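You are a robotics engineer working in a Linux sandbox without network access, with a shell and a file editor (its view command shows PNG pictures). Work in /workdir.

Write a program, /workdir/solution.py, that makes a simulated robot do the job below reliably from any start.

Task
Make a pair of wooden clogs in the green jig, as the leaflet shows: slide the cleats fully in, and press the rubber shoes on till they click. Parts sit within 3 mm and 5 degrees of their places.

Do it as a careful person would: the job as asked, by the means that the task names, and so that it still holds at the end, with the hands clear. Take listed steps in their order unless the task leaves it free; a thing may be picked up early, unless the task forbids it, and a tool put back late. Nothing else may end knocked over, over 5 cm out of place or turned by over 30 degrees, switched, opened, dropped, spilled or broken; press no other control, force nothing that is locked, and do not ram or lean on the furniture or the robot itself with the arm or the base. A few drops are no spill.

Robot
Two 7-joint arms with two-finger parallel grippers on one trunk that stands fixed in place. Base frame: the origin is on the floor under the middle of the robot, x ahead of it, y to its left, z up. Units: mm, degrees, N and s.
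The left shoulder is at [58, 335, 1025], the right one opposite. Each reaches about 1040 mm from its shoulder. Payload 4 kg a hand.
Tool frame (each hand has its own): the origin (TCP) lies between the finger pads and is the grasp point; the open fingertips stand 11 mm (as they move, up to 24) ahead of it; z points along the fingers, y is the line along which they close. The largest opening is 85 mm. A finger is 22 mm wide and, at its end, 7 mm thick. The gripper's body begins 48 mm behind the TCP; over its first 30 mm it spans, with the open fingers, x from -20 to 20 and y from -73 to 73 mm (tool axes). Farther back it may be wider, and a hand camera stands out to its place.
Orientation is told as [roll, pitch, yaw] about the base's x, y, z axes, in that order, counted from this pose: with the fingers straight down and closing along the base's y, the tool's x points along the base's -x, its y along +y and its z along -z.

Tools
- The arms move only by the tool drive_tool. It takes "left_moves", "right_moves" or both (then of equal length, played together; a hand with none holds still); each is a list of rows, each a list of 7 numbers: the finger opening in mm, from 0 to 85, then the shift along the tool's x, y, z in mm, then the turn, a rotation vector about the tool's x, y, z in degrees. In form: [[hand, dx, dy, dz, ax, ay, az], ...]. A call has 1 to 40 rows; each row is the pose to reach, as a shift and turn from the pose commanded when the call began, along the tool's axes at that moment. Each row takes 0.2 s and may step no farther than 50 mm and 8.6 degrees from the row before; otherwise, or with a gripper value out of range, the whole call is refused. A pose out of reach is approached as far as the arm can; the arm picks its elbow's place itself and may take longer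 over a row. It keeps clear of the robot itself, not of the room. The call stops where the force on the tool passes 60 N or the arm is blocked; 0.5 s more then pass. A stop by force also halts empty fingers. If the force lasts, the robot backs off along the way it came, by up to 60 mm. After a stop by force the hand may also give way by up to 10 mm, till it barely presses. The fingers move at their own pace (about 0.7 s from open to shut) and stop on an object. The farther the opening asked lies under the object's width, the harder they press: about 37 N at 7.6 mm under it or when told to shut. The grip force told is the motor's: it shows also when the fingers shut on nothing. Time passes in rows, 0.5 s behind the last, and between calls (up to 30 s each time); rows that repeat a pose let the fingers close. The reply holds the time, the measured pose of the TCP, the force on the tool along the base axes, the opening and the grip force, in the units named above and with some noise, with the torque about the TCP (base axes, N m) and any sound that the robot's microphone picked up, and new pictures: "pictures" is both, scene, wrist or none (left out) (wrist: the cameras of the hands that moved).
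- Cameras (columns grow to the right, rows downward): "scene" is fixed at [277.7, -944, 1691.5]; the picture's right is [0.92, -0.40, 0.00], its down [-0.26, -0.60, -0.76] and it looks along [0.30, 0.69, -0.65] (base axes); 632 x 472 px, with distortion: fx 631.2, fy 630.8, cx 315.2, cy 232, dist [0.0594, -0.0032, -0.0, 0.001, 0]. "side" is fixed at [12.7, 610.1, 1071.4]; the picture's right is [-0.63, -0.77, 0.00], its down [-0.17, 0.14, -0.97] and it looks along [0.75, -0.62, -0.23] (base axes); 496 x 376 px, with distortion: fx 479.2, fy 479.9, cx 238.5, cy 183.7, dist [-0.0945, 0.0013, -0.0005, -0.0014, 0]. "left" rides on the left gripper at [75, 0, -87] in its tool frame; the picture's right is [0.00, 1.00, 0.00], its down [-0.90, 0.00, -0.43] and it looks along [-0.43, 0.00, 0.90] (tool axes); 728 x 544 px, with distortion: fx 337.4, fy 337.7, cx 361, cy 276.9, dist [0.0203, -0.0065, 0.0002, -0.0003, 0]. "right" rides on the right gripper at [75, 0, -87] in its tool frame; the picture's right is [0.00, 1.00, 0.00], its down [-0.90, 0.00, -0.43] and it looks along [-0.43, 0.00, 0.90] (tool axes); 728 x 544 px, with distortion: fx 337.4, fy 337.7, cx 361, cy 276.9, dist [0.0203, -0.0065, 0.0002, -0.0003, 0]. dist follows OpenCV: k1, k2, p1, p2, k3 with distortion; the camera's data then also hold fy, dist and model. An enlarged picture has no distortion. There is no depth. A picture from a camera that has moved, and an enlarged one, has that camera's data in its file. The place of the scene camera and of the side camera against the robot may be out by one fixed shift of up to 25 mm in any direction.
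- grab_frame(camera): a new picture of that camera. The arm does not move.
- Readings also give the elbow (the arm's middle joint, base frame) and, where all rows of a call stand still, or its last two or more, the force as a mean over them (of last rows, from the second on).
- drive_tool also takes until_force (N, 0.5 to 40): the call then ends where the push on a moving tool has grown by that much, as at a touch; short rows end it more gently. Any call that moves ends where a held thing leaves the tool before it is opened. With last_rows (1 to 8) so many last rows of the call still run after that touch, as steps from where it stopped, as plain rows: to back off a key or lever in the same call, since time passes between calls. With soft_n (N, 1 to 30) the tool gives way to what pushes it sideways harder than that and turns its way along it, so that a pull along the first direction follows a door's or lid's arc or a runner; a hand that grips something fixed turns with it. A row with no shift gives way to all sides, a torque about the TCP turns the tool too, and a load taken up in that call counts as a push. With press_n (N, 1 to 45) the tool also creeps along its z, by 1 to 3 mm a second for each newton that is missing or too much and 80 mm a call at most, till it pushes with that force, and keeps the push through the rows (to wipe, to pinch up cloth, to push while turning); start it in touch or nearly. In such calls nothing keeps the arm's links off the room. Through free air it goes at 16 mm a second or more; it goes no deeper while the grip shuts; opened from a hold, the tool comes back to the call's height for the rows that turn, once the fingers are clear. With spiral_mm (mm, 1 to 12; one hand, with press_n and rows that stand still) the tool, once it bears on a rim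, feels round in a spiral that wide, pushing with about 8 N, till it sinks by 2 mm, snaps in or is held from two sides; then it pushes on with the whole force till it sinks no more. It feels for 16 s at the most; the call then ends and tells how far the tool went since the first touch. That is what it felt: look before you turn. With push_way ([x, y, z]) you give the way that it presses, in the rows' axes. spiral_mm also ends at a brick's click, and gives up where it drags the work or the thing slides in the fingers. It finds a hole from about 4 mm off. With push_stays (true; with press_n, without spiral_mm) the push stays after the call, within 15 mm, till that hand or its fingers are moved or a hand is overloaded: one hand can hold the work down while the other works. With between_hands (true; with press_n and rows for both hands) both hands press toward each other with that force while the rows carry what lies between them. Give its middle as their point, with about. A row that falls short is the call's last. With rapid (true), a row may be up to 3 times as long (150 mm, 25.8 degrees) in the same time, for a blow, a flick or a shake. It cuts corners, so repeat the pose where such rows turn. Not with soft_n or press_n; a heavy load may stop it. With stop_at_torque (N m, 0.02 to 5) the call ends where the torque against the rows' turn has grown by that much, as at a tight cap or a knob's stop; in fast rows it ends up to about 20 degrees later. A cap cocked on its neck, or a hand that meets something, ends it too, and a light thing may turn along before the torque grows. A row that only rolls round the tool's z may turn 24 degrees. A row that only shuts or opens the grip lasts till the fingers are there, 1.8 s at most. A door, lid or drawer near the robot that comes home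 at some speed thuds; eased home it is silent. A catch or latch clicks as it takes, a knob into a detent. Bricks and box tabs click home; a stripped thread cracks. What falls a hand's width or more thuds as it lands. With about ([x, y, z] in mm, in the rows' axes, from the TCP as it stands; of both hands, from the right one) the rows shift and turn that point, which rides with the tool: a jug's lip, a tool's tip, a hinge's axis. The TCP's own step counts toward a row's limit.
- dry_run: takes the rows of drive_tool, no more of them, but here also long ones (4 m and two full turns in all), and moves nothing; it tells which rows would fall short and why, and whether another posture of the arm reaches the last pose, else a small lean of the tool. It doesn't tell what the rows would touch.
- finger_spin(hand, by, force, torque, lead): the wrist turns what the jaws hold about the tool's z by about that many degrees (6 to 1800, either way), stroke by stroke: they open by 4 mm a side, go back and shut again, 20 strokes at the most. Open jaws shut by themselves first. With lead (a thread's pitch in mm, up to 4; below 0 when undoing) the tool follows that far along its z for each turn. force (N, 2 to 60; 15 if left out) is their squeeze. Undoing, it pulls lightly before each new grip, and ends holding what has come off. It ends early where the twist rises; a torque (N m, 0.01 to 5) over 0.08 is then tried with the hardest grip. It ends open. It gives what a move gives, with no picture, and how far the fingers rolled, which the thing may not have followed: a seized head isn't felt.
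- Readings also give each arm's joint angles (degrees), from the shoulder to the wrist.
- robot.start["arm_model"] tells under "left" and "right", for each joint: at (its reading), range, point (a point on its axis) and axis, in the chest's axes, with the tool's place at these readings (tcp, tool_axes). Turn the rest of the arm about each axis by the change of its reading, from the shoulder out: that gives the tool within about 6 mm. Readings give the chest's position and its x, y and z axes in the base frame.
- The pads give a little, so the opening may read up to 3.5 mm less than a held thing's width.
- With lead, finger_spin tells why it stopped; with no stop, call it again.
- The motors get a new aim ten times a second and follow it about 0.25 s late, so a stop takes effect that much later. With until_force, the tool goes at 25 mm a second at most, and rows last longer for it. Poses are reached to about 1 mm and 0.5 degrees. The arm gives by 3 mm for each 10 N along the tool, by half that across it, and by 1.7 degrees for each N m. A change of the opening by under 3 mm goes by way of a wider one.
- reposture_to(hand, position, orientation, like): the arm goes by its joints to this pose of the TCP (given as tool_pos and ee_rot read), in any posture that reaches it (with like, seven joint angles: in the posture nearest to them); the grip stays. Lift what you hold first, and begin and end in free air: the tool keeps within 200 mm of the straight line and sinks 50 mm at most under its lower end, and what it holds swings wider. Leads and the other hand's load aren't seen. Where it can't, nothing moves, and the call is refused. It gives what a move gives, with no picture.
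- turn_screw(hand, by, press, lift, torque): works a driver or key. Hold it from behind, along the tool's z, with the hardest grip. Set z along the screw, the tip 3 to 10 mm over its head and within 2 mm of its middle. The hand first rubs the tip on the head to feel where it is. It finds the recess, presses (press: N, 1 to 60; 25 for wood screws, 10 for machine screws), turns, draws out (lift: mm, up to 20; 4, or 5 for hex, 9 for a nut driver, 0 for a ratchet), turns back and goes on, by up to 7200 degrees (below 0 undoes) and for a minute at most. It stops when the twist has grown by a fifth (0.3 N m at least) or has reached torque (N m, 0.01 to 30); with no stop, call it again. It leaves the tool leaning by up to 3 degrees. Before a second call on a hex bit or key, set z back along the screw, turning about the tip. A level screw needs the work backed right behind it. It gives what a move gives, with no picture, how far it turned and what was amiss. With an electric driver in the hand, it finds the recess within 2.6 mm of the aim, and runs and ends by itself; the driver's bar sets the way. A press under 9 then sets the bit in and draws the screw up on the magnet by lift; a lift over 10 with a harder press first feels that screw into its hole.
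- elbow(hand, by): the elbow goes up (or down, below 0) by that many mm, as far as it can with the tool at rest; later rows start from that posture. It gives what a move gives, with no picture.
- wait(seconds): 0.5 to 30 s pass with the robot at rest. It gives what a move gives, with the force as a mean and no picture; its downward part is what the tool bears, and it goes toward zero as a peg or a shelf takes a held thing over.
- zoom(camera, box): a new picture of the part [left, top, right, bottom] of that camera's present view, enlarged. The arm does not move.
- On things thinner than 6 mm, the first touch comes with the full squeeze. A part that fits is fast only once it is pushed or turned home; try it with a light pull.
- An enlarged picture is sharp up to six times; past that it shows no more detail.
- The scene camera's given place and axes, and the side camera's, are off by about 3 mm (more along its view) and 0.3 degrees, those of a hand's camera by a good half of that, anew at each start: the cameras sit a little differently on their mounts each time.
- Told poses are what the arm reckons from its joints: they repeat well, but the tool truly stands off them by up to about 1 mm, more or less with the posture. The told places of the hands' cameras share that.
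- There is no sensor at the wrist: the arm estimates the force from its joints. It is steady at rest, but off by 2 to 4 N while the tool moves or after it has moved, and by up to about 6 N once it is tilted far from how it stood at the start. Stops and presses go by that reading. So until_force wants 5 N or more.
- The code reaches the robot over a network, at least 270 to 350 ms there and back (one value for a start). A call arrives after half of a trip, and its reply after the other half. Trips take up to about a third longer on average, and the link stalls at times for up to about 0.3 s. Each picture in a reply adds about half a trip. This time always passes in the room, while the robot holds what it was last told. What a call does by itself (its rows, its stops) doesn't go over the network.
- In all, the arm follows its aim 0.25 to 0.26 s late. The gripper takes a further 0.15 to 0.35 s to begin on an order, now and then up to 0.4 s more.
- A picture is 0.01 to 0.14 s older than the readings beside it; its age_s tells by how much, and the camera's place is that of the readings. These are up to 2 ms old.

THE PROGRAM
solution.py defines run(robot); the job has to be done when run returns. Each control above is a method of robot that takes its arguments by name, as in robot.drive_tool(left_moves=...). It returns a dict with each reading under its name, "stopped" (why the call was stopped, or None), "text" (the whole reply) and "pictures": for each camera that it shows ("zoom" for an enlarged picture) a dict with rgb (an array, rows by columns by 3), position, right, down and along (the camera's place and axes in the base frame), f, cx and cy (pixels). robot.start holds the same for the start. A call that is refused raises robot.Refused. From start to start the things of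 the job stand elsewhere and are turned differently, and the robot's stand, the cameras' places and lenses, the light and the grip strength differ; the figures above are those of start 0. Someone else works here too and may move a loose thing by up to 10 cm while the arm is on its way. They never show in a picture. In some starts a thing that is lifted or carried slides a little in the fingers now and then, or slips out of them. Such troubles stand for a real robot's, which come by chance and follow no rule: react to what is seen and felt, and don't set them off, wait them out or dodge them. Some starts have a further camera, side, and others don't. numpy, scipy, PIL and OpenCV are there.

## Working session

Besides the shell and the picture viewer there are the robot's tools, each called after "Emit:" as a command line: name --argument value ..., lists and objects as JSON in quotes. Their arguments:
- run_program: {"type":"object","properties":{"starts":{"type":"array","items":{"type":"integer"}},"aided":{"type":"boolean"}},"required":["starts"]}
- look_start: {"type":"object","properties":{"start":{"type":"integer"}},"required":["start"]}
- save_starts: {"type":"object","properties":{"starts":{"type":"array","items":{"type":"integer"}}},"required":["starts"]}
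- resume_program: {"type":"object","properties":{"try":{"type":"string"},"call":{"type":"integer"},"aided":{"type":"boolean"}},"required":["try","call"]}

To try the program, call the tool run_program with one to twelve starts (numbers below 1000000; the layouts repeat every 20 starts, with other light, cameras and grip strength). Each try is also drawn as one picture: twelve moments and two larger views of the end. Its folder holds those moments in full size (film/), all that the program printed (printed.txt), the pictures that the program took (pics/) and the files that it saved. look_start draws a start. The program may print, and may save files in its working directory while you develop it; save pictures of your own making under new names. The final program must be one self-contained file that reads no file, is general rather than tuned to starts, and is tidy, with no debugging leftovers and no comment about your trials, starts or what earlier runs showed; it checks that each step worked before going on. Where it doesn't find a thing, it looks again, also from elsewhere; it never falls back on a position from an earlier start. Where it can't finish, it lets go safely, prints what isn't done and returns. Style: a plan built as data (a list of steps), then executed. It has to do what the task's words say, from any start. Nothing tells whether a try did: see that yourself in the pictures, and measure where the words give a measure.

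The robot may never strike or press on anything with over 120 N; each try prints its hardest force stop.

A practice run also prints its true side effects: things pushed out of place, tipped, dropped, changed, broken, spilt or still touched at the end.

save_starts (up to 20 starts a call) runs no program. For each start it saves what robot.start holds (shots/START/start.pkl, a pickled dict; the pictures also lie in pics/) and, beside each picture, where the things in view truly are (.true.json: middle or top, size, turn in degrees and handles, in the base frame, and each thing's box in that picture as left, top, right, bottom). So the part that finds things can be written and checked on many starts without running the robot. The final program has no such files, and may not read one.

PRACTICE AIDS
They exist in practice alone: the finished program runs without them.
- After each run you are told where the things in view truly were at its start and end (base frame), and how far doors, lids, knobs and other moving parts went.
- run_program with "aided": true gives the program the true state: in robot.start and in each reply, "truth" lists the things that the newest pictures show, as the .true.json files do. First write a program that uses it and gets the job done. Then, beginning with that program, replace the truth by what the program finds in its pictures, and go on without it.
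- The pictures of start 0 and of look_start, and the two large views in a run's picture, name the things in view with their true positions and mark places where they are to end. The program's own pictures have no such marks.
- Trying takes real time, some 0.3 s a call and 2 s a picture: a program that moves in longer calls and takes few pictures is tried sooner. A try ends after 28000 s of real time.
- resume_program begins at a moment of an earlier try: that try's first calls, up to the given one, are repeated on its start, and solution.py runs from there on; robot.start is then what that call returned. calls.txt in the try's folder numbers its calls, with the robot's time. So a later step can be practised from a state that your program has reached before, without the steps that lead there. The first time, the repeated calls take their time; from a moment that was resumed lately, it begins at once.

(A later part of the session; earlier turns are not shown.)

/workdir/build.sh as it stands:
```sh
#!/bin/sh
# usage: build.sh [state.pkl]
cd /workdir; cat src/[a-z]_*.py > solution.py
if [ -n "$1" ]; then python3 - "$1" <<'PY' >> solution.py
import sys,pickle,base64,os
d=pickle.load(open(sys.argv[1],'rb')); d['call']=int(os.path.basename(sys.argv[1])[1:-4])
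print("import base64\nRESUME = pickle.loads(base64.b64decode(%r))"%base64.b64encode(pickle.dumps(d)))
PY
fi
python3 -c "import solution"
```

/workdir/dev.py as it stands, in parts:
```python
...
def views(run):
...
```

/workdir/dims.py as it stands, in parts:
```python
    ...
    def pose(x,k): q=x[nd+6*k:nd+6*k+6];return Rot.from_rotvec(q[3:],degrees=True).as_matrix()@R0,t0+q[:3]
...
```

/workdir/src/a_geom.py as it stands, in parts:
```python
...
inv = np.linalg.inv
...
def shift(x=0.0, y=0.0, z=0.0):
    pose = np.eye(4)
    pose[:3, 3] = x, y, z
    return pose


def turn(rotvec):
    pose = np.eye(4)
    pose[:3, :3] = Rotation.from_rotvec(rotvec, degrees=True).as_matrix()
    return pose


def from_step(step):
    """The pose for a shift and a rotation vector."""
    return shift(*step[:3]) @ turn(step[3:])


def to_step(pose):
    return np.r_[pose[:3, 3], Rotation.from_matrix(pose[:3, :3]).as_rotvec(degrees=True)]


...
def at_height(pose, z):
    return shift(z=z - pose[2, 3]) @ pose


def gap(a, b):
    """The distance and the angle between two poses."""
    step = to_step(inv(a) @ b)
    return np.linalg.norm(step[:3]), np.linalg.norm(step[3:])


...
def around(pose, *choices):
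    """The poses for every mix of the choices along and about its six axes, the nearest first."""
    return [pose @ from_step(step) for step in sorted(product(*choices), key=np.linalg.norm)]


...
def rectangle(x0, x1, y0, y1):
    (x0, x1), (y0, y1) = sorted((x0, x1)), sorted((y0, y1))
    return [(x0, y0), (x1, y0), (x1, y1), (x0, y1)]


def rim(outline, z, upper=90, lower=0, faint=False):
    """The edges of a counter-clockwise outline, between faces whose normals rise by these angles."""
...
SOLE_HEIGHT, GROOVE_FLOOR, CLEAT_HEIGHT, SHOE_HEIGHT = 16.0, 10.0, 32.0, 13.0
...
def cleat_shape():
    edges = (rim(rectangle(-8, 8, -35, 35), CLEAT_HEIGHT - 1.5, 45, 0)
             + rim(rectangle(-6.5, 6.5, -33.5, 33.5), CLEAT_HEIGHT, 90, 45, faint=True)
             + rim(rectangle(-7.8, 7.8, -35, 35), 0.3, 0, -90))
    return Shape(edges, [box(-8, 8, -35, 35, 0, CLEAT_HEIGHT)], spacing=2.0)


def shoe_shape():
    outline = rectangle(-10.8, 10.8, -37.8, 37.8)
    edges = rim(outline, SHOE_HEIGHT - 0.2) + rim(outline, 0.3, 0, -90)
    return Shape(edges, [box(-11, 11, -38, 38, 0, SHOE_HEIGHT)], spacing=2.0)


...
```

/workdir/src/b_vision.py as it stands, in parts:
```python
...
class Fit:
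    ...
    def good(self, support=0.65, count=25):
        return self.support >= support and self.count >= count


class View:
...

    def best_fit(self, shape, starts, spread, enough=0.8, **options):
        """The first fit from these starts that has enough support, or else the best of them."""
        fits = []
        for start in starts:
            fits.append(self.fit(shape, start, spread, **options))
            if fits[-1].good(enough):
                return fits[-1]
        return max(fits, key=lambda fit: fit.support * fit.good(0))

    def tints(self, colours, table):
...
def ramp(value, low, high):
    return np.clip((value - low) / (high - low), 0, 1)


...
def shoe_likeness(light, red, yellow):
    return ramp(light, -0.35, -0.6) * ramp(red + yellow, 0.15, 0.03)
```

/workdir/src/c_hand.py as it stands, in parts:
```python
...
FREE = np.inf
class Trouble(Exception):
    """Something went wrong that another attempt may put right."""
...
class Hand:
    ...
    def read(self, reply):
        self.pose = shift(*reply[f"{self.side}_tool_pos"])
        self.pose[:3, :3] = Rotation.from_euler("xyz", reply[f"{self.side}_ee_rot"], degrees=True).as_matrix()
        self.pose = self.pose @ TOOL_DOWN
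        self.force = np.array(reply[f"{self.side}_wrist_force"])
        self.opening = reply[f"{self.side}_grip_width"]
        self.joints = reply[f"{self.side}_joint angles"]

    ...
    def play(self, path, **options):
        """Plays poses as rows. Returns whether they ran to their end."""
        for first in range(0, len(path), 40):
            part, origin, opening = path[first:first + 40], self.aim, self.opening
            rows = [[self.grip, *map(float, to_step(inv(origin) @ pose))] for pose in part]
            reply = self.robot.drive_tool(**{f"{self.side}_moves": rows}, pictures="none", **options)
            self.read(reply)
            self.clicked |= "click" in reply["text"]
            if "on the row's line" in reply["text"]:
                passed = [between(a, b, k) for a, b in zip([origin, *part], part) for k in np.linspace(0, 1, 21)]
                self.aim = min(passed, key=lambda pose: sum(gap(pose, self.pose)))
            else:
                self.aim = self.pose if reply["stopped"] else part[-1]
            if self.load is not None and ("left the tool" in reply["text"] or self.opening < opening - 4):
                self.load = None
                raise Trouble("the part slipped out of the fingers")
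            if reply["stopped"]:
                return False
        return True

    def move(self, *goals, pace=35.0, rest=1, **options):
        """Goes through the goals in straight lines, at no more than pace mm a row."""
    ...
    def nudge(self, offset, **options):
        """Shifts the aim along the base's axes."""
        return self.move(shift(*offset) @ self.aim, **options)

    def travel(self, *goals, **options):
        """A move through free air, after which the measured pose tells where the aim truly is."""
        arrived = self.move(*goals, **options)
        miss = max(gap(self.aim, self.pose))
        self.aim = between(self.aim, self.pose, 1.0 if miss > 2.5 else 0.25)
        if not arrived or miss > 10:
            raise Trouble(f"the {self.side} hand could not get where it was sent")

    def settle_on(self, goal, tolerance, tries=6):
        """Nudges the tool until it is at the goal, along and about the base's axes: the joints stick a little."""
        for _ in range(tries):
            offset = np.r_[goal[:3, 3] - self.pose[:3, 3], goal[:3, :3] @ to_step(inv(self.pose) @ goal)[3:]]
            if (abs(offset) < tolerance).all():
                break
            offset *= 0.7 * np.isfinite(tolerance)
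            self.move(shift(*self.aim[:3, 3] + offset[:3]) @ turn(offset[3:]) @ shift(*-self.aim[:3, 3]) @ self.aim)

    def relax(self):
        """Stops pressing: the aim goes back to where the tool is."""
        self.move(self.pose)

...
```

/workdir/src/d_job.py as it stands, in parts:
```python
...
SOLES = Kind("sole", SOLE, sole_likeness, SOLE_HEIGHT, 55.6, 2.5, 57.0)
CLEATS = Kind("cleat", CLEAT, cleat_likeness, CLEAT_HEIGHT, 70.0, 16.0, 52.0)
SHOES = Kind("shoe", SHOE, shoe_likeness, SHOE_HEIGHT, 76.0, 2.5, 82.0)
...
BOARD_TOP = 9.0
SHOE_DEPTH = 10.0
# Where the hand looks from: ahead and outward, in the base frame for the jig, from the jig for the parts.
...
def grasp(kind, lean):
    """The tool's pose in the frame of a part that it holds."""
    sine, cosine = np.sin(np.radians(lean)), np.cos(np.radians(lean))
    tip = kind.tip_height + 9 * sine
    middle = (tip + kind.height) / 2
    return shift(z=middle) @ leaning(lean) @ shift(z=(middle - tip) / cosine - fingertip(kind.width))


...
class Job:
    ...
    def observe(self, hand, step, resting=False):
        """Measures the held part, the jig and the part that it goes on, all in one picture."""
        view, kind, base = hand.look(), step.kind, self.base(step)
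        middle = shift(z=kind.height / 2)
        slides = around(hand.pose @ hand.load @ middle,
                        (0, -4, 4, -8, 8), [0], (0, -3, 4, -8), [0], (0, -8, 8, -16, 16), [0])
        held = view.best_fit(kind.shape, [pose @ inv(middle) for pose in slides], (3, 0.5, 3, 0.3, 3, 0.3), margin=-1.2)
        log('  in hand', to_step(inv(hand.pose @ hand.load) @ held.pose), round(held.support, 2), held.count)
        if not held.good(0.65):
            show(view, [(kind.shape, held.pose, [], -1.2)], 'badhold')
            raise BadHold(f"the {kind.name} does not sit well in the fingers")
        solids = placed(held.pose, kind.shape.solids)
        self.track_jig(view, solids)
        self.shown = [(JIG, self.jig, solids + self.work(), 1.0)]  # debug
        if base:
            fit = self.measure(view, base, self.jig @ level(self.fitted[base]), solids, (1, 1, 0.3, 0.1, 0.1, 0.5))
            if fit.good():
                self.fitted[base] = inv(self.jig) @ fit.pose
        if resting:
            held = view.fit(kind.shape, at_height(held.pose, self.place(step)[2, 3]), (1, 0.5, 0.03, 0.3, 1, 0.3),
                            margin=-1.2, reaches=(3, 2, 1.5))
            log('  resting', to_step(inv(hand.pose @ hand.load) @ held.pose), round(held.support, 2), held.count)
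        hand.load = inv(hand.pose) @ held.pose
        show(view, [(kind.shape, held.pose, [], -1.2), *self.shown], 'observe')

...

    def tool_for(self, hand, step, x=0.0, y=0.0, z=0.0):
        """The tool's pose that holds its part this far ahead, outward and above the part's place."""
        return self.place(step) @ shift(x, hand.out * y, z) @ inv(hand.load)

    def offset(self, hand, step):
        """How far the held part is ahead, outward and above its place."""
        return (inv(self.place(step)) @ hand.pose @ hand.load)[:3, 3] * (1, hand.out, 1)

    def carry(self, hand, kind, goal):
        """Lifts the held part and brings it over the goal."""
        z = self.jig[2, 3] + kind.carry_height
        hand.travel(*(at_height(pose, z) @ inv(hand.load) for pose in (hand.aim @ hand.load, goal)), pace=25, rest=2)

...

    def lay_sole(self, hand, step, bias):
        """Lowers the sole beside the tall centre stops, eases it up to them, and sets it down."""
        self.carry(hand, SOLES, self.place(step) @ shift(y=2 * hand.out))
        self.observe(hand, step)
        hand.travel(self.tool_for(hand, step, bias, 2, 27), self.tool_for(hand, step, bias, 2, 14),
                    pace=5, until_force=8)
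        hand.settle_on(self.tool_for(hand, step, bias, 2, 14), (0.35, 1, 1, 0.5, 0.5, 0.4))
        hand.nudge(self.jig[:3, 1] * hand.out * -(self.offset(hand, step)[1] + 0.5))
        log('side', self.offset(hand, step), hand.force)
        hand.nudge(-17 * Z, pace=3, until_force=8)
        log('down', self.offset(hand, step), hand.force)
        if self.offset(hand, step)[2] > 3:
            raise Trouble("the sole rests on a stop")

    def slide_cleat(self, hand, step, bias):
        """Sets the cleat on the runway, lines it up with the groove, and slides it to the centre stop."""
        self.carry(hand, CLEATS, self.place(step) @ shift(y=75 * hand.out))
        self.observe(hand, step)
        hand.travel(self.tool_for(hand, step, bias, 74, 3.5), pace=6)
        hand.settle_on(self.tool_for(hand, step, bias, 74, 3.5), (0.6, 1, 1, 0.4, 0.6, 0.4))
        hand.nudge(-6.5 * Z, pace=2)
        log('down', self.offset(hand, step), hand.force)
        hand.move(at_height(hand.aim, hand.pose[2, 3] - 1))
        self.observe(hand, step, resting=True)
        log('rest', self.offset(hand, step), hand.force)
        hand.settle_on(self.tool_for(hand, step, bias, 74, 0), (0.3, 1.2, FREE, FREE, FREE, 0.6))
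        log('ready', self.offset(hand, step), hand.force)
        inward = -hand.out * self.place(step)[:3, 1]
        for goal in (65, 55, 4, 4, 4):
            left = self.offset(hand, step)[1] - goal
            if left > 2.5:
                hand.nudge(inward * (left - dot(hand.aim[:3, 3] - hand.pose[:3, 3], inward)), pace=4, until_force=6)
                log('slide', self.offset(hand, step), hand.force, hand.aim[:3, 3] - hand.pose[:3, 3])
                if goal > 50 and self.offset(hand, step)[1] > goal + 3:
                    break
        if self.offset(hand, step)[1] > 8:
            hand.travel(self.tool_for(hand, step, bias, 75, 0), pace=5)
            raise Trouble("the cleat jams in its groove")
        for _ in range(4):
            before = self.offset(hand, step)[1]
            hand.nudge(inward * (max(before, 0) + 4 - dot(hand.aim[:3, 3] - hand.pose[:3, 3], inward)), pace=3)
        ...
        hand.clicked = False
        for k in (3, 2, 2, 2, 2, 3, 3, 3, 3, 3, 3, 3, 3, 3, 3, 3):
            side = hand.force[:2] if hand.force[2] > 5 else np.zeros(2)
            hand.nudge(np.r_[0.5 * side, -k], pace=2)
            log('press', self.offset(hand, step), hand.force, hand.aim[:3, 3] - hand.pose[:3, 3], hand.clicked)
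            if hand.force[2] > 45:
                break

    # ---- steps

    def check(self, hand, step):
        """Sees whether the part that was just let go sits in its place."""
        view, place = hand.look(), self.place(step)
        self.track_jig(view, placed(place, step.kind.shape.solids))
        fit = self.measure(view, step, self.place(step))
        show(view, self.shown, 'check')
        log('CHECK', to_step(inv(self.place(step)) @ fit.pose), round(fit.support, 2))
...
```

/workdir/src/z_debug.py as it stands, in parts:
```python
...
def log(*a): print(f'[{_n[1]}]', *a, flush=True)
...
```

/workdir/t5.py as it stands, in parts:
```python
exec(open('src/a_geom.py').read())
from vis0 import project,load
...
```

```bash
cd /workdir && python3 - <<'EOF'
def sub(f,a,b,n=1):
    s=open(f).read(); assert s.count(a)>=1,(f,a); open(f,'w').write(s.replace(a,b))
sub('src/a_geom.py','''    outline = rectangle(-10.8, 10.8, -37.8, 37.8)
    edges = rim(outline, SHOE_HEIGHT - 0.2) + rim(outline, 0.3, 0, -90)''','''    outline = rectangle(-10.55, 10.55, -37.65, 37.65)
    edges = rim(outline, SHOE_HEIGHT) + rim(outline, 0.2, 0, -90)''')
sub('src/a_geom.py','''             + rim(rectangle(-7.8, 7.8, -35, 35), 0.3, 0, -90))''','''             + rim(rectangle(-8, 8, -35, 35), 6.5, 0, -90, faint=True)[1::2]
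             + rim(rectangle(-7.8, 7.8, -33, 33), 0.3, 0, -90)[1::2])''')
sub('src/b_vision.py','ramp(light, -0.35, -0.6) * ramp(red + yellow, 0.15, 0.03)','ramp(light, -0.05, -0.3) * ramp(red + yellow, 0.15, 0.03)')
sub('src/b_vision.py','''    def best_fit(self, shape, starts, spread, enough=0.8, **options):
        """The first fit from these starts that has enough support, or else the best of them."""
        fits = []
        for start in starts:
            fits.append(self.fit(shape, start, spread, **options))
            if fits[-1].good(enough):
                return fits[-1]
        return max(fits, key=lambda fit: fit.support * fit.good(0))
''','''    def best_fit(self, shape, starts, spread, enough, **options):
        """The best fit from these starts; one that stays at the first start is believed more readily."""
        best, best_merit = None, -1.0
        for start in starts:
            fit = self.fit(shape, start, spread, **options)
            merit = fit.support * fit.good(0) - 0.1 * (max(gap(fit.pose, starts[0])) > 1.8)
            if merit > best_merit:
                best, best_merit = fit, merit
            if best_merit >= enough:
                break
        return best
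''')
sub('src/c_hand.py','''        """Nudges the tool until it is at the goal, along and about the base's axes: the joints stick a little."""
        for _ in range(tries):
            offset = np.r_[goal[:3, 3] - self.pose[:3, 3], goal[:3, :3] @ to_step(inv(self.pose) @ goal)[3:]]
            if (abs(offset) < tolerance).all():
                break
            offset *= 0.7 * np.isfinite(tolerance)
            self.move(shift(*self.aim[:3, 3] + offset[:3]) @ turn(offset[3:]) @ shift(*-self.aim[:3, 3]) @ self.aim)
''','''        """Nudges the held part until it is within tolerance of the goal's axes: the joints stick a little."""
        for _ in range(tries):
            error = to_step(inv(goal) @ self.pose @ self.load)
            if (abs(error) < tolerance).all():
                break
            self.move(goal @ from_step(-0.7 * error * np.isfinite(tolerance)) @ inv(goal) @ self.aim)
''')
sub('src/c_hand.py','''self.clicked |= "click" in reply["text"]''','''self.clicked |= any("snap" in line or "click" in line
                                for line in reply["text"].splitlines() if line.startswith("heard"))''')
s=open('src/d_job.py').read()
s=s.replace('SHOE_DEPTH = 10.0','SHOE_DEPTH = 7.8')
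s=s.replace("(3, 0.5, 3, 0.3, 3, 0.3), margin=-1.2)","(3, 0.5, 3, 0.3, 3, 0.3), 0.8,\n                             margin=-1.2, reaches=(7, 5, 3, 2, 2, 1.5))")
a=s.index('    def tool_for('); b=s.index('    def offset(')
s=s[:a]+'''    def near(self, hand, step, x=0.0, y=0.0, z=0.0):
        """The pose this far ahead, outward and above a part's place."""
        return self.place(step) @ shift(x, hand.out * y, z)

'''+s[b:]
a=s.index('    def lay_sole('); b=s.index('    # ---- steps')
s=s[:a]+'''    def lay_sole(self, hand, step, bias):
        """Lowers the sole beside the tall centre stops, eases it up to them, and sets it down."""
        self.carry(hand, SOLES, self.near(hand, step, 0, 2))
        self.observe(hand, step)
        hand.bring(self.near(hand, step, bias, 2, 27), self.near(hand, step, bias, 2, 14), pace=5, until_force=8)
        hand.settle_on(self.near(hand, step, bias, 2, 14), (0.35, 1, 1, 0.5, 0.5, 0.4))
        self.push(hand, step, -0.5)
        log('side', self.offset(hand, step), hand.force)
        hand.nudge(-17 * Z, pace=3, until_force=8)
        log('down', self.offset(hand, step), hand.force)
        if self.offset(hand, step)[2] > 3:
            raise Trouble("the sole rests on a stop")

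    def push(self, hand, step, goal, **options):
        """Aims the held part at this far outward of its place. Returns how far outward it then is."""
        place = self.place(step)
        aimed = (inv(place) @ hand.aim @ hand.load)[1, 3]
        hand.nudge(place[:3, 1] * (hand.out * goal - aimed), **options)
        log('push', goal, self.offset(hand, step), hand.force)
        return self.offset(hand, step)[1]

    def slide_cleat(self, hand, step, bias):
        """Sets the cleat on the runway, lines it up with the groove, and slides it to the centre stop."""
        self.carry(hand, CLEATS, self.near(hand, step, 0, 75))
        self.observe(hand, step)
        hand.bring(self.near(hand, step, bias, 74, 3.5), pace=6)
        hand.settle_on(self.near(hand, step, bias, 74, 3.5), (0.6, 1, 1, 0.4, 0.6, 0.4))
        hand.nudge(-6.5 * Z, pace=2)
        log('down', self.offset(hand, step), hand.force)
        hand.move(at_height(hand.aim, hand.pose[2, 3] - 1))
        self.observe(hand, step, resting=True)
        log('rest', self.offset(hand, step), hand.force)
        hand.settle_on(self.near(hand, step, bias, 74), (0.3, 1.2, FREE, FREE, FREE, 0.6))
        log('ready', self.offset(hand, step), hand.force)
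        # The jig stands loose, so the pushes are kept short and light: a cleat that lags has jammed.
        entered = all(self.push(hand, step, goal, pace=4) < goal + 3 for goal in (65, 57))
        if not (entered and any(self.push(hand, step, 4, pace=4, until_force=6) < 8 for _ in range(3))):
            self.push(hand, step, 76, pace=5)
            raise Trouble("the cleat jams in its groove")
        if not any(self.push(hand, step, goal, pace=3) < 1.0 for goal in (-4, -6, -8)):
            self.push(hand, step, 76, pace=5)
            raise Trouble("the cleat stops short of the centre stop")

    def press_shoe(self, hand, step, bias):
        """Lowers the shoe over its cleat and presses until it clicks."""
        self.carry(hand, SHOES, self.near(hand, step, -22))
        self.observe(hand, step)
        hand.bring(self.near(hand, step, bias, 0, 18), self.near(hand, step, bias, 0, 11), pace=8)
        hand.settle_on(self.near(hand, step, bias, 0, 11), (0.4, 0.4, 1, 0.6, 0.6, 0.5))
        log('ready', self.offset(hand, step), hand.force)
        hand.clicked = False
        hand.nudge(-13 * Z, pace=2)
        log('press', self.offset(hand, step), hand.force, hand.clicked)
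        for _ in range(4):
            # The aim gives way sideways, so that the push stays upright.
            hand.nudge(np.r_[0.5 * hand.force[:2] - 1.5 * self.jig[:2, 0], -7], pace=2)
            log('press', self.offset(hand, step), hand.force, hand.clicked)
            if hand.clicked or self.offset(hand, step)[2] > SHOE_DEPTH - 2.5:
                break
        if not hand.clicked and self.offset(hand, step)[2] > 1.5:
            hand.relax()
            raise Trouble("the shoe does not go over its cleat")

'''+s[b:]
s=s.replace('''        hand.travel(*(at_height(pose, z) @ inv(hand.load) for pose in (hand.aim @ hand.load, goal)), pace=25, rest=2)''','''        hand.bring(at_height(hand.aim @ hand.load, z), at_height(goal, z), pace=25, rest=2)''')
open('src/d_job.py','w').write(s)
sub('src/c_hand.py','''    def settle_on(''','''    def bring(self, *goals, **options):
        """Takes the held part through the goals, in free air."""
        self.travel(*(goal @ inv(self.load) for goal in goals), **options)

    def settle_on(''')
EOF
cat > t2.py <<'EOF'
exec(open('dev.py').read())
import time
V=views('008_start7'); V9=views('009_start7')
for v,k in [(V[23],SOLES),(V[56],CLEATS),(V[82],CLEATS),(V[110],CLEATS),(V[139],CLEATS),(V9[140],CLEATS),(V9[144],CLEATS),(V[167],SHOES),(V[225],SHOES),(V9[165],SHOES),(V9[209],SHOES),(V9[241],SHOES)]:
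    nom=v.d['pose']@inv(grasp(k,15)); m=shift(z=k.height/2)
    print(k.name)
    for d in [(0,0,0),(2,-2,0),(-3,1,5),(5,-5,-11),(0,6,13)]:
        t=time.time()
        sl=around(nom@m@shift(d[0],0,d[1])@turn(Y*d[2]),(0,-4,4,-8,8),[0],(0,-3,4,-8),[0],(0,-8,8,-16,16),[0])
        f=v.best_fit(k.shape,[p@inv(m) for p in sl],(3,.5,3,.3,3,.3),.8,margin=-1.2,reaches=(7,5,3,2,2,1.5))
        print('  ',d,to_step(inv(nom)@f.pose),round(f.support,2),f.count,round(time.time()-t,1))
EOF
python3 t2.py
```

```text
sole
   (0, 0, 0) [ 0.04 -0.01 -0.2   0.01 -0.01 -0.05] 0.86 195 0.0
   (2, -2, 0) [ 0.04 -0.01 -0.2   0.01 -0.01 -0.05] 0.86 195 1.6
   (-3, 1, 5) [ 0.04 -0.01 -0.2   0.01 -0.01 -0.05] 0.86 195 1.5
   (5, -5, -11) [ 0.04 -0.01 -0.2   0.01 -0.   -0.05] 0.86 195 1.6
   (0, 6, 13) [ 0.04 -0.01 -0.2   0.01  0.01 -0.05] 0.86 195 1.5
cleat
   (0, 0, 0) [-0.26 -0.01 -0.5  -0.05 -0.35 -0.04] 0.82 224 0.0
   (2, -2, 0) [-0.34 -0.03 -0.73 -0.07 -0.33 -0.05] 0.86 224 1.5
   (-3, 1, 5) [-0.23 -0.01 -0.42 -0.04 -0.35 -0.04] 0.82 224 1.4
   (5, -5, -11) [-0.29 -0.01 -0.63 -0.05 -0.37 -0.04] 0.86 224 1.5
   (0, 6, 13) [-0.33 -0.04 -0.7  -0.05 -0.34 -0.04] 0.86 224 1.5
cleat
   (0, 0, 0) [-0.75 -0.02 -0.54 -0.03 -0.29 -0.03] 0.84 224 0.0
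   (2, -2, 0) [-0.77 -0.02 -0.63 -0.03 -0.33 -0.03] 0.9 224 0.1
   (-3, 1, 5) [-0.78 -0.02 -0.68 -0.03 -0.36 -0.04] 0.9 224 0.6
   (5, -5, -11) [-0.78 -0.02 -0.67 -0.03 -0.36 -0.04] 0.9 224 0.7
   (0, 6, 13) [-0.76 -0.02 -0.59 -0.03 -0.33 -0.04] 0.88 224 1.5
cleat
   (0, 0, 0) [-0.74  0.02 -3.4   0.07 -0.45  0.21] 0.84 224 1.5
   (2, -2, 0) [-0.79  0.03 -3.58  0.07 -0.5   0.21] 0.84 224 1.4
   (-3, 1, 5) [-0.73  0.02 -3.39  0.07 -0.47  0.21] 0.84 224 1.4
   (5, -5, -11) [-0.73  0.02 -3.38  0.07 -0.47  0.21] 0.84 224 1.5
   (0, 6, 13) [-0.73  0.02 -3.39  0.07 -0.46  0.21] 0.84 224 1.4
cleat
   (0, 0, 0) [-0.08 -0.06 -0.47 -0.12 -0.29 -0.27] 0.87 224 0.0
   (2, -2, 0) [-0.1  -0.06 -0.53 -0.12 -0.3  -0.27] 0.91 224 0.1
   (-3, 1, 5) [-0.14 -0.07 -0.63 -0.13 -0.31 -0.27] 0.91 224 0.2
   (5, -5, -11) [-0.13 -0.07 -0.63 -0.11 -0.34 -0.28] 0.91 224 0.6
   (0, 6, 13) [-0.1  -0.07 -0.5  -0.13 -0.27 -0.27] 0.87 224 1.3
cleat
   (0, 0, 0) [-0.08 -0.03 -0.47  0.02 -0.18  0.03] 0.93 224 0.0
   (2, -2, 0) [-0.09 -0.03 -0.5   0.02 -0.19  0.03] 0.92 224 0.0
   (-3, 1, 5) [-0.09 -0.03 -0.46  0.02 -0.15  0.03] 0.93 224 0.0
   (5, -5, -11) [-0.09 -0.03 -0.51  0.01 -0.2   0.03] 0.92 224 0.5
   (0, 6, 13) [-0.07 -0.02 -0.38  0.02 -0.11  0.03] 0.92 224 0.0
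cleat
   (0, 0, 0) [-0.14 -0.02 -0.48  0.   -0.07  0.01] 0.95 224 0.0
   (2, -2, 0) [-0.12 -0.03 -0.39  0.01 -0.05  0.01] 0.95 224 0.0
   (-3, 1, 5) [-0.14 -0.04 -0.42  0.01 -0.02  0.01] 0.95 224 0.1
   (5, -5, -11) [-0.15 -0.02 -0.52  0.   -0.09  0.01] 0.95 224 0.5
   (0, 6, 13) [-0.15 -0.02 -0.53  0.   -0.08  0.01] 0.95 224 1.0
shoe
   (0, 0, 0) [-0.35 -0.02  0.46 -0.19  1.7  -0.44] 0.94 131 0.0
   (2, -2, 0) [-0.34 -0.02  0.49 -0.2   1.69 -0.44] 0.94 131 0.0
   (-3, 1, 5) [-0.39 -0.02  0.43 -0.21  1.85 -0.43] 0.96 131 0.0
   (5, -5, -11) [-0.3  -0.02  0.46 -0.15  1.42 -0.46] 0.94 131 0.1
   (0, 6, 13) [-0.38 -0.01  0.53 -0.25  2.01 -0.42] 0.92 131 0.0
shoe
   (0, 0, 0) [-0.29 -0.08 -0.08  0.09  2.05  0.31] 0.94 131 0.0
   (2, -2, 0) [-0.25 -0.11 -0.01  0.09  2.04  0.31] 0.94 131 0.0
   (-3, 1, 5) [-0.3  -0.09 -0.05  0.1   2.2   0.3 ] 0.94 131 0.0
   (5, -5, -11) [-0.33 -0.06 -0.14  0.1   2.23  0.3 ] 0.91 131 0.8
   (0, 6, 13) [-0.31 -0.11  0.02  0.12  2.46  0.29] 0.94 131 0.0
shoe
   (0, 0, 0) [ 0.11 -0.03  0.54 -0.01  1.63 -0.11] 0.9 131 0.0
   (2, -2, 0) [ 0.1  -0.02  0.51 -0.01  1.63 -0.11] 0.92 131 0.0
   (-3, 1, 5) [ 0.04 -0.02  0.4  -0.01  1.75 -0.12] 0.95 131 0.1
   (5, -5, -11) [ 0.09  0.    0.39 -0.01  1.34 -0.11] 0.95 131 0.2
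   (0, 6, 13) [ 0.03 -0.04  0.48 -0.02  1.95 -0.12] 0.95 131 0.1
shoe
   (0, 0, 0) [-0.29 -0.03  0.3  -0.02  1.97  0.  ] 0.95 131 0.0
   (2, -2, 0) [-0.18 -0.02 -0.14 -0.06 -1.61 -0.04] 0.94 131 0.0
   (-3, 1, 5) [-0.2  -0.02 -0.13 -0.06 -1.38 -0.03] 0.93 131 0.0
   (5, -5, -11) [-0.13 -0.02 -0.15 -0.06 -2.03 -0.04] 0.91 131 0.1
   (0, 6, 13) [-0.31 -0.03  0.36 -0.03  2.22  0.01] 0.95 131 0.0
shoe
   (0, 0, 0) [-0.19  0.36 -1.19  0.13 -1.33  0.21] 0.84 131 0.0
   (2, -2, 0) [-0.2   0.03 -0.26  0.15  2.78  0.26] 0.92 131 0.7
   (-3, 1, 5) [-0.13  0.03 -0.21  0.12  2.38  0.28] 0.93 131 0.1
   (5, -5, -11) [-0.24  0.36 -1.24  0.14 -1.03  0.22] 0.86 131 1.0
   (0, 6, 13) [-0.15  0.03 -0.19  0.14  2.66  0.27] 0.92 131 0.0
```

```bash
cd /workdir && python3 - <<'EOF'
s=open('src/d_job.py').read()
s=s.replace("[0], (0, -8, 8, -16, 16), [0])","[0], range(-24, 25, 6), [0])").replace("(3, 0.5, 3, 0.3, 3, 0.3), 0.8","(3, 0.5, 3, 0.3, 0.5, 0.3), 0.8")
open('src/d_job.py','w').write(s)
EOF
./build.sh
```

```text
(no output)
```

Emit:
run_program --starts '[100,101,102,103]'

```text
start 100: the program ran to its end; ended at 215 s after 99 calls; force stops 0; side effects: none; picture: runs/010_start100/film.png
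truly, at the start (base frame, mm): clog sole middle [737.0, 325.0, 757.0], turned -87.0 degrees; dovetailed cleat middle [648.0, 212.0, 765.0], turned -87.0 degrees; dovetailed cleat middle [711.0, 215.0, 765.0], turned -87.0 degrees; clog sole middle [710.0, -370.0, 757.0], turned -83.0 degrees; dovetailed cleat middle [603.0, -274.0, 765.0], turned -83.0 degrees; dovetailed cleat middle [665.0, -266.0, 765.0], turned -83.0 degrees; rubber shoe middle [774.0, 219.0, 755.0], turned -87.0 degrees; rubber shoe middle [837.0, 222.0, 755.0], turned -87.0 degrees; rubber shoe middle [728.0, -259.0, 755.0], turned -83.0 degrees; rubber shoe middle [790.0, -252.0, 755.0], turned -83.0 degrees; clog jig middle [707.0, -20.0, 763.0], turned -90.0 degrees; parts board middle [703.0, -312.0, 744.0], turned -83.0 degrees
truly, at the end (base frame, mm): clog sole middle [737.0, 325.0, 757.0], turned -87.0 degrees; dovetailed cleat middle [648.0, 212.0, 765.0], turned -87.0 degrees; dovetailed cleat middle [711.0, 215.0, 765.0], turned -87.0 degrees; clog sole middle [711.0, -334.0, 764.0], turned -83.0 degrees; dovetailed cleat middle [603.0, -274.0, 765.0], turned -83.0 degrees; dovetailed cleat middle [665.0, -265.0, 765.0], turned -83.0 degrees; rubber shoe middle [774.0, 219.0, 755.0], turned -87.0 degrees; rubber shoe middle [837.0, 222.0, 755.0], turned -87.0 degrees; rubber shoe middle [728.0, -259.0, 755.0], turned -83.0 degrees; rubber shoe middle [790.0, -252.0, 755.0], turned -83.0 degrees; parts board middle [703.0, -312.0, 744.0], turned -83.0 degrees; parts board middle [740.0, 267.0, 744.0], turned -87.0 degrees; clog jig middle [707.0, -20.0, 763.0], turned -90.0 degrees
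ght and in reach
[36] detect sole []
[38] detect sole [(711.2, -334.9, 751.0, 7.3, 0.67, 218, False), (711.2, -330.6, 752.9, 4.2, 0.6, 218, False)]
[40] detect sole [(713.3, -335.8, 749.6, 3.0, 0.63, 201, False)]
[42] detect sole [(710.7, -330.0, 753.2, 6.1, 0.66, 218, False)]
[44] detect sole []
right sole: no sole is in sight and in reach
[44] TROUBLE no sole is in sight and in reach
[47] detect sole []
[49] detect sole [(710.9, -335.0, 750.9, 7.2, 0.66, 218, False)]
[51] detect sole [(713.7, -335.8, 748.3, 3.4, 0.61, 202, False)]
[53] detect sole [(712.2, -341.8, 751.4, 6.3, 0.62, 218, False)]
[55] detect sole []
right sole: no sole is in sight and in reach
[55] TROUBLE no sole is in sight and in reach
[58] detect sole []
[60] detect sole [(711.0, -334.6, 751.2, 7.3, 0.67, 218, False)]
[62] detect sole [(714.2, -335.9, 748.1, 3.5, 0.61, 202, False)]
[64] detect sole [(710.7, -330.2, 753.1, 6.0, 0.63, 218, False)]
[66] detect sole []
right sole: no sole is in sight and in reach
[66] TROUBLE no sole is in sight and in reach
[69] detect sole []
[71] detect sole [(710.9, -334.7, 751.2, 7.3, 0.66, 218, False), (711.9, -338.0, 751.8, 4.5, 0.61, 218, False)]
[73] detect sole [(713.6, -336.4, 749.3, 3.3, 0.65, 201, False)]
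[75] detect sole [(712.3, -339.7, 751.6, 4.5, 0.61, 218, False)]
[77] detect sole []
right sole: no sole is in sight and in reach
[77] TROUBLE no sole is in sight and in reach
[80] detect sole [(713.9, -339.5, 751.3, 2.4, 0.64, 218, False)]
[82] detect sole [(710.7, -334.8, 751.2, 7.2, 0.64, 218, False)]
[84] detect sole [(713.9, -336.2, 749.1, 3.4, 0.65, 201, False)]
[86] detect sole [(711.9, -340.9, 751.9, 6.1, 0.6, 218, False)]
[88] detect sole [(711.6, -334.2, 752.5, 5.7, 0.62, 218, False)]
right sole: no sole is in sight and in reach
[88] TROUBLE no sole is in sight and in reach
[91] detect sole []
[93] detect sole [(710.9, -334.6, 750.8, 7.3, 0.67, 218, False)]
[95] detect sole [(713.9, -336.0, 748.7, 3.3, 0.61, 201, False)]
[97] detect sole [(710.2, -330.4, 753.5, 6.0, 0.66, 218, False), (711.6, -341.7, 751.5, 6.6, 0.63, 218, False)]
[99] detect sole [(711.3, -334.0, 752.8, 5.7, 0.6, 218, False), (711.7, -337.6, 752.6, 2.8, 0.6, 218, False)]
right sole: no sole is in sight and in reach
[99] TROUBLE no sole is in sight and in reach
Giving up: no sole is in sight and in reach
Not done: right sole, left sole, left near cleat, left far cleat, right near cleat, right far cleat, right near shoe, right far shoe, left near shoe, left far shoe

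start 101: the program ran to its end; ended at 522 s after 268 calls; force stops 0; side effects: none; picture: runs/010_start101/film.png
truly, at the start (base frame, mm): clog sole middle [669.0, 331.0, 757.0], turned -82.0 degrees; dovetailed cleat middle [589.0, 211.0, 765.0], turned -82.0 degrees; dovetailed cleat middle [652.0, 219.0, 765.0], turned -82.0 degrees; clog sole middle [718.0, -389.0, 757.0], turned -71.0 degrees; dovetailed cleat middle [593.0, -318.0, 765.0], turned -71.0 degrees; dovetailed cleat middle [652.0, -298.0, 765.0], turned -71.0 degrees; rubber shoe middle [714.0, 228.0, 755.0], turned -82.0 degrees; rubber shoe middle [777.0, 236.0, 755.0], turned -82.0 degrees; rubber shoe middle [712.0, -277.0, 755.0], turned -71.0 degrees; rubber shoe middle [771.0, -256.0, 755.0], turned -71.0 degrees; parts board middle [677.0, 273.0, 744.0], turned -82.0 degrees
truly, at the end (base frame, mm): clog sole middle [707.0, 27.0, 772.0], turned -90.0 degrees; dovetailed cleat middle [753.0, 27.0, 790.0], turned -90.0 degrees; dovetailed cleat middle [662.0, 27.0, 790.0], turned -90.0 degrees; clog sole middle [708.0, -67.0, 772.0], turned -90.0 degrees; dovetailed cleat middle [754.0, -67.0, 790.0], turned -90.0 degrees; dovetailed cleat middle [662.0, -67.0, 790.0], turned -90.0 degrees; rubber shoe middle [662.0, 27.0, 805.0], turned -90.0 degrees; rubber shoe middle [753.0, 27.0, 805.0], turned -90.0 degrees; rubber shoe middle [754.0, -67.0, 805.0], turned -90.0 degrees; rubber shoe middle [662.0, -67.0, 805.0], turned -90.0 degrees; parts board middle [677.0, 273.0, 744.0], turned -82.0 degrees; parts board middle [699.0, -334.0, 744.0], turned -71.0 degrees; clog jig middle [707.0, -20.0, 763.0], turned -90.0 degrees
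CK [-0.08  0.26 -1.31 -0.1  -1.33  0.04] 0.99
[234] ===== left near shoe
[235] detect shoe [(712.1, 229.1, 749.8, 7.8, 1.0, 131, True), (774.4, 237.4, 749.0, 7.8, 0.95, 131, True), (776.8, 224.2, 747.9, 7.8, 0.66, 131, False), (714.2, 216.0, 748.8, 7.7, 0.68, 131, False), (773.3, 249.4, 748.0, 7.9, 0.6, 131, False)]
[237] detect shoe [(713.1, 227.8, 749.0, 7.7, 1.0, 94, True), (775.4, 236.3, 750.1, 7.4, 1.0, 94, True), (776.9, 223.3, 752.5, 7.5, 0.69, 94, False)]
[239] detect shoe [(713.1, 228.0, 747.3, 7.7, 1.0, 131, True), (775.0, 236.4, 747.7, 7.7, 1.0, 94, True), (714.8, 215.2, 747.0, 7.7, 0.72, 131, False), (776.3, 225.5, 752.8, 7.7, 0.68, 94, False)]
[241] take 75.6 [ 0.01 -0.25 -0.05  0.08  0.    0.07] lean 15
[243]   in hand [-0.26 -0.    0.03 -0.01 -0.61  0.04] 0.95 131
[243]   jig [706.06 -20.   737.73   0.1    0.06   0.02] 0.85 153
[243]   measure cleat [-45.51  47.23  35.07  -0.     0.01   0.05] 0.97 158
[244] ready [ 0.18  0.05 11.07] [-0.2 -3.   0.4]
[245] press [ 0.12 -0.26 -0.02] [-2.1 -0.9  3.2] False
[246] NOTE ['heard: snap']
[246] press [-0.01 -0.07 -1.1 ] [-0.7  0.1 11.1] True
[250]   jig [705.62 -19.74 737.76   0.09   0.11   0.06] 0.86 315
[250]   measure shoe [-45.38  47.24  58.38  -0.09  -1.03   0.3 ] 1.0 131
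[250] CHECK [ 0.13  0.01 -0.9  -0.09 -1.03  0.25] 1.0
[251] ===== left far shoe
[252] detect shoe [(774.9, 237.5, 747.7, 7.8, 0.98, 131, True), (454.3, 191.8, 747.5, 0.2, 0.61, 131, False), (777.3, 224.7, 746.7, 7.8, 0.71, 131, False)]
[254] detect shoe [(775.2, 236.0, 746.3, 7.8, 0.92, 94, True), (777.3, 221.8, 746.7, 7.9, 0.71, 94, False), (778.1, 216.3, 747.0, 7.9, 0.65, 94, False)]
[256] detect shoe [(775.5, 236.3, 747.2, 7.9, 1.0, 131, True), (777.0, 223.1, 745.9, 7.8, 0.63, 131, False), (790.8, 113.5, 743.3, -89.9, 0.6, 109, False), (776.5, 113.3, 743.1, -90.0, 0.72, 88, True)]
[258] take 75.6 [-0.07  0.07 -0.66 -0.12 -0.1   0.05] lean 18
[260]   in hand [ 0.16 -0.    0.16 -0.02  0.84 -0.07] 0.94 131
[260]   jig [706.08 -20.1  737.95   0.06   0.12   0.04] 0.8 208
[260]   measure cleat [46.21 47.2  34.91 -0.    0.    0.03] 0.96 158
[261] ready [-0.07  0.04 11.  ] [-0.7 -1.6 -0.1]
[262] press [ 0.49 -0.37  0.01] [-1.1 -2.3  4.1] False
[263] NOTE ['heard: snap']
[263] press [-0.11  0.07 -0.67] [-0.1 -0.3  9.7] True
[267]   jig [705.95 -19.73 738.34   0.1    0.11  -0.02] 0.91 197
[267]   measure shoe [46.61 47.13 58.49 -0.14 -1.94  0.16] 0.94 131
[267] CHECK [ 0.41 -0.07 -0.62 -0.14 -1.94  0.13] 0.94
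Both clogs are finished.

start 102: the program ran to its end; ended at 426 s after 225 calls; force stops 0; side effects: none; picture: runs/010_start102/film.png
truly, at the start (base frame, mm): clog sole middle [749.0, 331.0, 757.0], turned -89.0 degrees; dovetailed cleat middle [655.0, 222.0, 765.0], turned -89.0 degrees; dovetailed cleat middle [718.0, 222.0, 765.0], turned -89.0 degrees; clog sole middle [696.0, -352.0, 757.0], turned -88.0 degrees; dovetailed cleat middle [596.0, -248.0, 765.0], turned -88.0 degrees; dovetailed cleat middle [659.0, -245.0, 765.0], turned -88.0 degrees; rubber shoe middle [781.0, 223.0, 755.0], turned -89.0 degrees; rubber shoe middle [844.0, 223.0, 755.0], turned -89.0 degrees; rubber shoe middle [722.0, -243.0, 755.0], turned -88.0 degrees; rubber shoe middle [785.0, -240.0, 755.0], turned -88.0 degrees; parts board middle [694.0, -294.0, 744.0], turned -88.0 degrees; clog jig middle [707.0, -20.0, 763.0], turned -90.0 degrees
truly, at the end (base frame, mm): clog sole middle [708.0, 27.0, 772.0], turned -90.0 degrees; dovetailed cleat middle [754.0, 27.0, 790.0], turned -90.0 degrees; dovetailed cleat middle [662.0, 27.0, 790.0], turned -90.0 degrees; clog sole middle [708.0, -67.0, 772.0], turned -90.0 degrees; dovetailed cleat middle [662.0, -68.0, 790.0], turned -90.0 degrees; dovetailed cleat middle [754.0, -67.0, 790.0], turned -90.0 degrees; rubber shoe middle [662.0, 27.0, 805.0], turned -90.0 degrees; rubber shoe middle [754.0, 27.0, 805.0], turned -90.0 degrees; rubber shoe middle [662.0, -68.0, 805.0], turned -90.0 degrees; rubber shoe middle [754.0, -67.0, 805.0], turned -90.0 degrees; parts board middle [694.0, -294.0, 744.0], turned -88.0 degrees; parts board middle [749.0, 273.0, 744.0], turned -89.0 degrees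; clog jig middle [707.0, -20.0, 763.0], turned -90.0 degrees
heard: snap']
[174] press [ 0.39  0.09 -1.28] [-0.6 -1.   8.9] True
[178]   jig [706.71 -20.55 738.48  -0.19   0.1   -0.12] 0.89 214
[178]   measure shoe [ 46.6  -46.87  57.7    0.08  -1.09  -0.02] 1.0 131
[178] CHECK [-0.39  0.2  -1.37  0.08 -1.09  0.26] 1.0
[179] ===== left near shoe
[180] detect shoe [(782.6, 222.5, 746.9, 0.5, 0.92, 131, True), (782.4, 208.9, 747.4, 0.4, 0.63, 131, False), (782.3, 228.5, 747.2, 0.5, 0.71, 131, False)]
[182] detect shoe [(781.1, 222.6, 748.7, 0.5, 0.96, 131, True), (843.6, 223.4, 748.5, 0.4, 1.0, 94, True), (843.7, 208.9, 747.4, 0.4, 0.63, 94, False)]
[184] detect shoe [(780.5, 222.4, 748.3, 0.6, 0.99, 131, True), (843.1, 223.0, 748.6, 0.4, 0.89, 94, True), (843.2, 211.4, 752.7, 0.5, 0.65, 94, False), (778.6, 115.3, 746.7, -88.8, 0.73, 100, True)]
[186] take 75.6 [ 0.29 -0.47 -0.33  0.01 -0.   -0.02] lean 15
[188]   in hand [-0.08  0.04 -0.36 -0.03 -0.65 -0.05] 0.91 131
[188]   jig [706.66 -20.87 738.74   0.12  -0.15  -0.02] 0.88 166
[188]   measure cleat [-45.66  47.18  34.85  -0.     0.    -0.21] 0.94 158
[193] ready [ 0.26 -0.31 11.24] [-0.8 -2.1  0.7]
[194] press [ 0.53 -0.23  0.03] [0.5 0.6 5.1] False
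[195] NOTE ['heard: snap']
[195] press [ 0.12  0.13 -1.15] [-0.5  1.5 12.3] True
[199]   jig [706.53 -20.57 738.87   0.08  -0.15  -0.03] 0.85 317
[199]   measure shoe [-45.39  47.12  57.88   0.02  -0.77  -0.21] 1.0 131
[199] CHECK [ 0.27 -0.07 -1.17  0.03 -0.77 -0.  ] 1.0
[200] ===== left far shoe
[201] detect shoe []
[203] detect shoe [(845.8, 223.2, 747.0, 0.5, 0.95, 131, True), (845.4, 209.7, 748.0, 0.2, 0.66, 131, False), (845.6, 203.7, 747.6, 0.2, 0.65, 131, False)]
[205] detect shoe [(844.2, 223.3, 748.2, 0.5, 1.0, 94, True), (843.8, 228.7, 746.3, 0.4, 0.63, 94, False)]
[207] detect shoe [(843.6, 223.3, 747.3, 0.6, 1.0, 94, True), (843.4, 209.8, 745.9, 0.7, 0.6, 94, False)]
[209] take 75.6 [ 0.34 -0.06 -0.65  0.    0.1  -0.  ] lean 21
[211]   in hand [0.01 0.09 0.96 0.   0.61 0.08] 0.99 131
[211]   jig [706.82 -20.73 738.62   0.12  -0.06  -0.05] 0.81 210
[211]   measure cleat [46.46 47.12 34.83 -0.    0.   -0.02] 0.78 158
[218] ready [ 0.09 -0.28 11.01] [ 1.7 -0.8  1.6]
[219] press [ 0.17 -0.34  0.21] [ 1.2 -1.6  5.5] False
[220] NOTE ['heard: snap']
[220] press [ 0.04  0.07 -0.88] [-1.7  0.  12.8] True
[224]   jig [706.98 -20.78 738.78   0.05  -0.08   0.02] 0.93 200
[224]   measure shoe [46.74 47.08 58.52  0.41 -0.17 -0.54] 0.95 94
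[224] CHECK [ 0.28 -0.03 -0.51  0.41 -0.17 -0.52] 0.95
Both clogs are finished.

start 103: the program ran to its end; ended at 438 s after 225 calls; force stops 0; side effects: none; picture: runs/010_start103/film.png
truly, at the start (base frame, mm): clog sole middle [738.0, 300.0, 757.0], turned -92.0 degrees; dovetailed cleat middle [639.0, 196.0, 765.0], turned -92.0 degrees; dovetailed cleat middle [702.0, 194.0, 765.0], turned -92.0 degrees; clog sole middle [721.0, -355.0, 757.0], turned -98.0 degrees; dovetailed cleat middle [642.0, -235.0, 765.0], turned -98.0 degrees; dovetailed cleat middle [705.0, -244.0, 765.0], turned -98.0 degrees; rubber shoe middle [765.0, 191.0, 755.0], turned -92.0 degrees; rubber shoe middle [828.0, 189.0, 755.0], turned -92.0 degrees; rubber shoe middle [767.0, -252.0, 755.0], turned -98.0 degrees; rubber shoe middle [830.0, -261.0, 755.0], turned -98.0 degrees; parts board middle [730.0, -298.0, 744.0], turned -98.0 degrees; clog jig middle [707.0, -20.0, 763.0], turned -90.0 degrees
truly, at the end (base frame, mm): clog sole middle [707.0, 27.0, 772.0], turned -90.0 degrees; dovetailed cleat middle [661.0, 27.0, 790.0], turned -90.0 degrees; dovetailed cleat middle [753.0, 27.0, 790.0], turned -90.0 degrees; clog sole middle [707.0, -68.0, 772.0], turned -90.0 degrees; dovetailed cleat middle [661.0, -67.0, 790.0], turned -90.0 degrees; dovetailed cleat middle [753.0, -69.0, 790.0], turned -91.0 degrees; rubber shoe middle [661.0, 27.0, 805.0], turned -90.0 degrees; rubber shoe middle [753.0, 27.0, 805.0], turned -90.0 degrees; rubber shoe middle [661.0, -67.0, 805.0], turned -90.0 degrees; rubber shoe middle [753.0, -69.0, 805.0], turned -91.0 degrees; parts board middle [730.0, -298.0, 744.0], turned -98.0 degrees; parts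 board middle [736.0, 242.0, 744.0], turned -92.0 degrees; clog jig middle [707.0, -20.0, 763.0], turned -90.0 degrees
9.1, 747.5, -1.9, 0.9, 131, True), (828.7, 176.4, 747.8, -2.0, 0.75, 131, False), (765.7, 179.2, 747.9, -1.4, 0.87, 131, False), (766.4, 198.7, 747.5, -1.6, 0.78, 131, False)]
[188] detect shoe [(765.1, 191.6, 748.2, -1.9, 1.0, 94, True), (827.6, 189.6, 748.2, -2.2, 1.0, 94, True), (764.3, 177.5, 746.7, -1.9, 0.73, 94, False), (827.2, 175.6, 746.6, -2.0, 0.76, 94, False), (828.1, 200.8, 746.9, -2.2, 0.71, 94, False), (764.3, 171.2, 747.6, -1.8, 0.7, 94, False)]
[190] detect shoe [(764.9, 191.6, 747.7, -1.8, 0.87, 131, True), (827.6, 189.6, 748.4, -1.9, 0.85, 94, True), (764.0, 178.6, 746.2, -1.6, 0.73, 131, False), (826.9, 177.7, 751.7, -1.8, 0.74, 94, False), (763.6, 168.7, 746.0, -1.8, 0.6, 124, False)]
[192] take 75.6 [ 0.27  0.24  0.2  -0.01 -0.1   0.03] lean 15
[194]   in hand [-0.12  0.29 -0.93 -0.05 -0.83 -0.05] 0.95 131
[194]   jig [706.83 -20.41 738.73   0.03  -0.02  -0.04] 0.89 166
[194]   measure cleat [-46.03  47.44  35.05  -0.    -0.    -0.26] 0.95 158
[196] ready [ 0.04  0.25 11.44] [0.2 1.1 1.8]
[197] press [ 0.24 -0.12 -0.96] [0.6 0.5 3.5] False
[198] NOTE ['heard: snap']
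[198] press [ 0.18 -0.15 -2.25] [-1.1  1.6 11.7] True
[202]   jig [706.84 -20.54 738.45  -0.06   0.03  -0.  ] 0.88 319
[202]   measure shoe [-45.65  47.17  57.97   0.06  -1.14  -0.21] 1.0 131
[202] CHECK [ 0.39 -0.28 -1.27  0.07 -1.14  0.05] 1.0
[203] ===== left far shoe
[204] detect shoe [(828.6, 189.2, 747.6, -1.7, 0.88, 131, True), (828.5, 176.2, 747.2, -1.7, 0.7, 131, False), (829.3, 203.9, 747.3, -1.8, 0.62, 131, False)]
[206] detect shoe [(828.0, 189.1, 747.8, -1.9, 1.0, 94, True), (827.3, 174.3, 745.9, -1.7, 0.71, 94, False), (791.7, 127.8, 747.4, -89.9, 0.62, 131, False)]
[208] detect shoe [(827.9, 189.2, 747.5, -2.0, 1.0, 94, True), (827.3, 176.5, 746.8, -2.0, 0.75, 94, False), (826.9, 166.5, 746.3, -1.9, 0.73, 85, False)]
[210] take 75.6 [-0.06 -0.04 -0.28 -0.02  0.1  -0.2 ] lean 21
[212]   in hand [-1.7   0.12 -0.56  0.    6.06 -0.02] 0.92 94
[212]   jig [706.49 -20.45 738.6   -0.     0.11  -0.02] 0.8 214
[212]   measure cleat [46.36 47.06 34.89  0.   -0.   -0.03] 0.97 158
[218] ready [-0.27 -0.4  11.15] [-0.8 -0.4  2.1]
[219] NOTE ['heard: snap']
[219] press [-2.08  0.11 -1.58] [-4.3  1.6  6.3] True
[220] press [-3.04  0.11 -1.43] [-1.9  1.7 12.4] True
[224]   jig [706.37 -20.36 738.18  -0.04   0.1   -0.02] 0.88 190
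[224]   measure shoe [46.16 47.14 58.37  0.35 -0.24 -0.25] 0.89 94
[224] CHECK [-0.2   0.08 -0.72  0.35 -0.24 -0.22] 0.89
Both clogs are finished.
```

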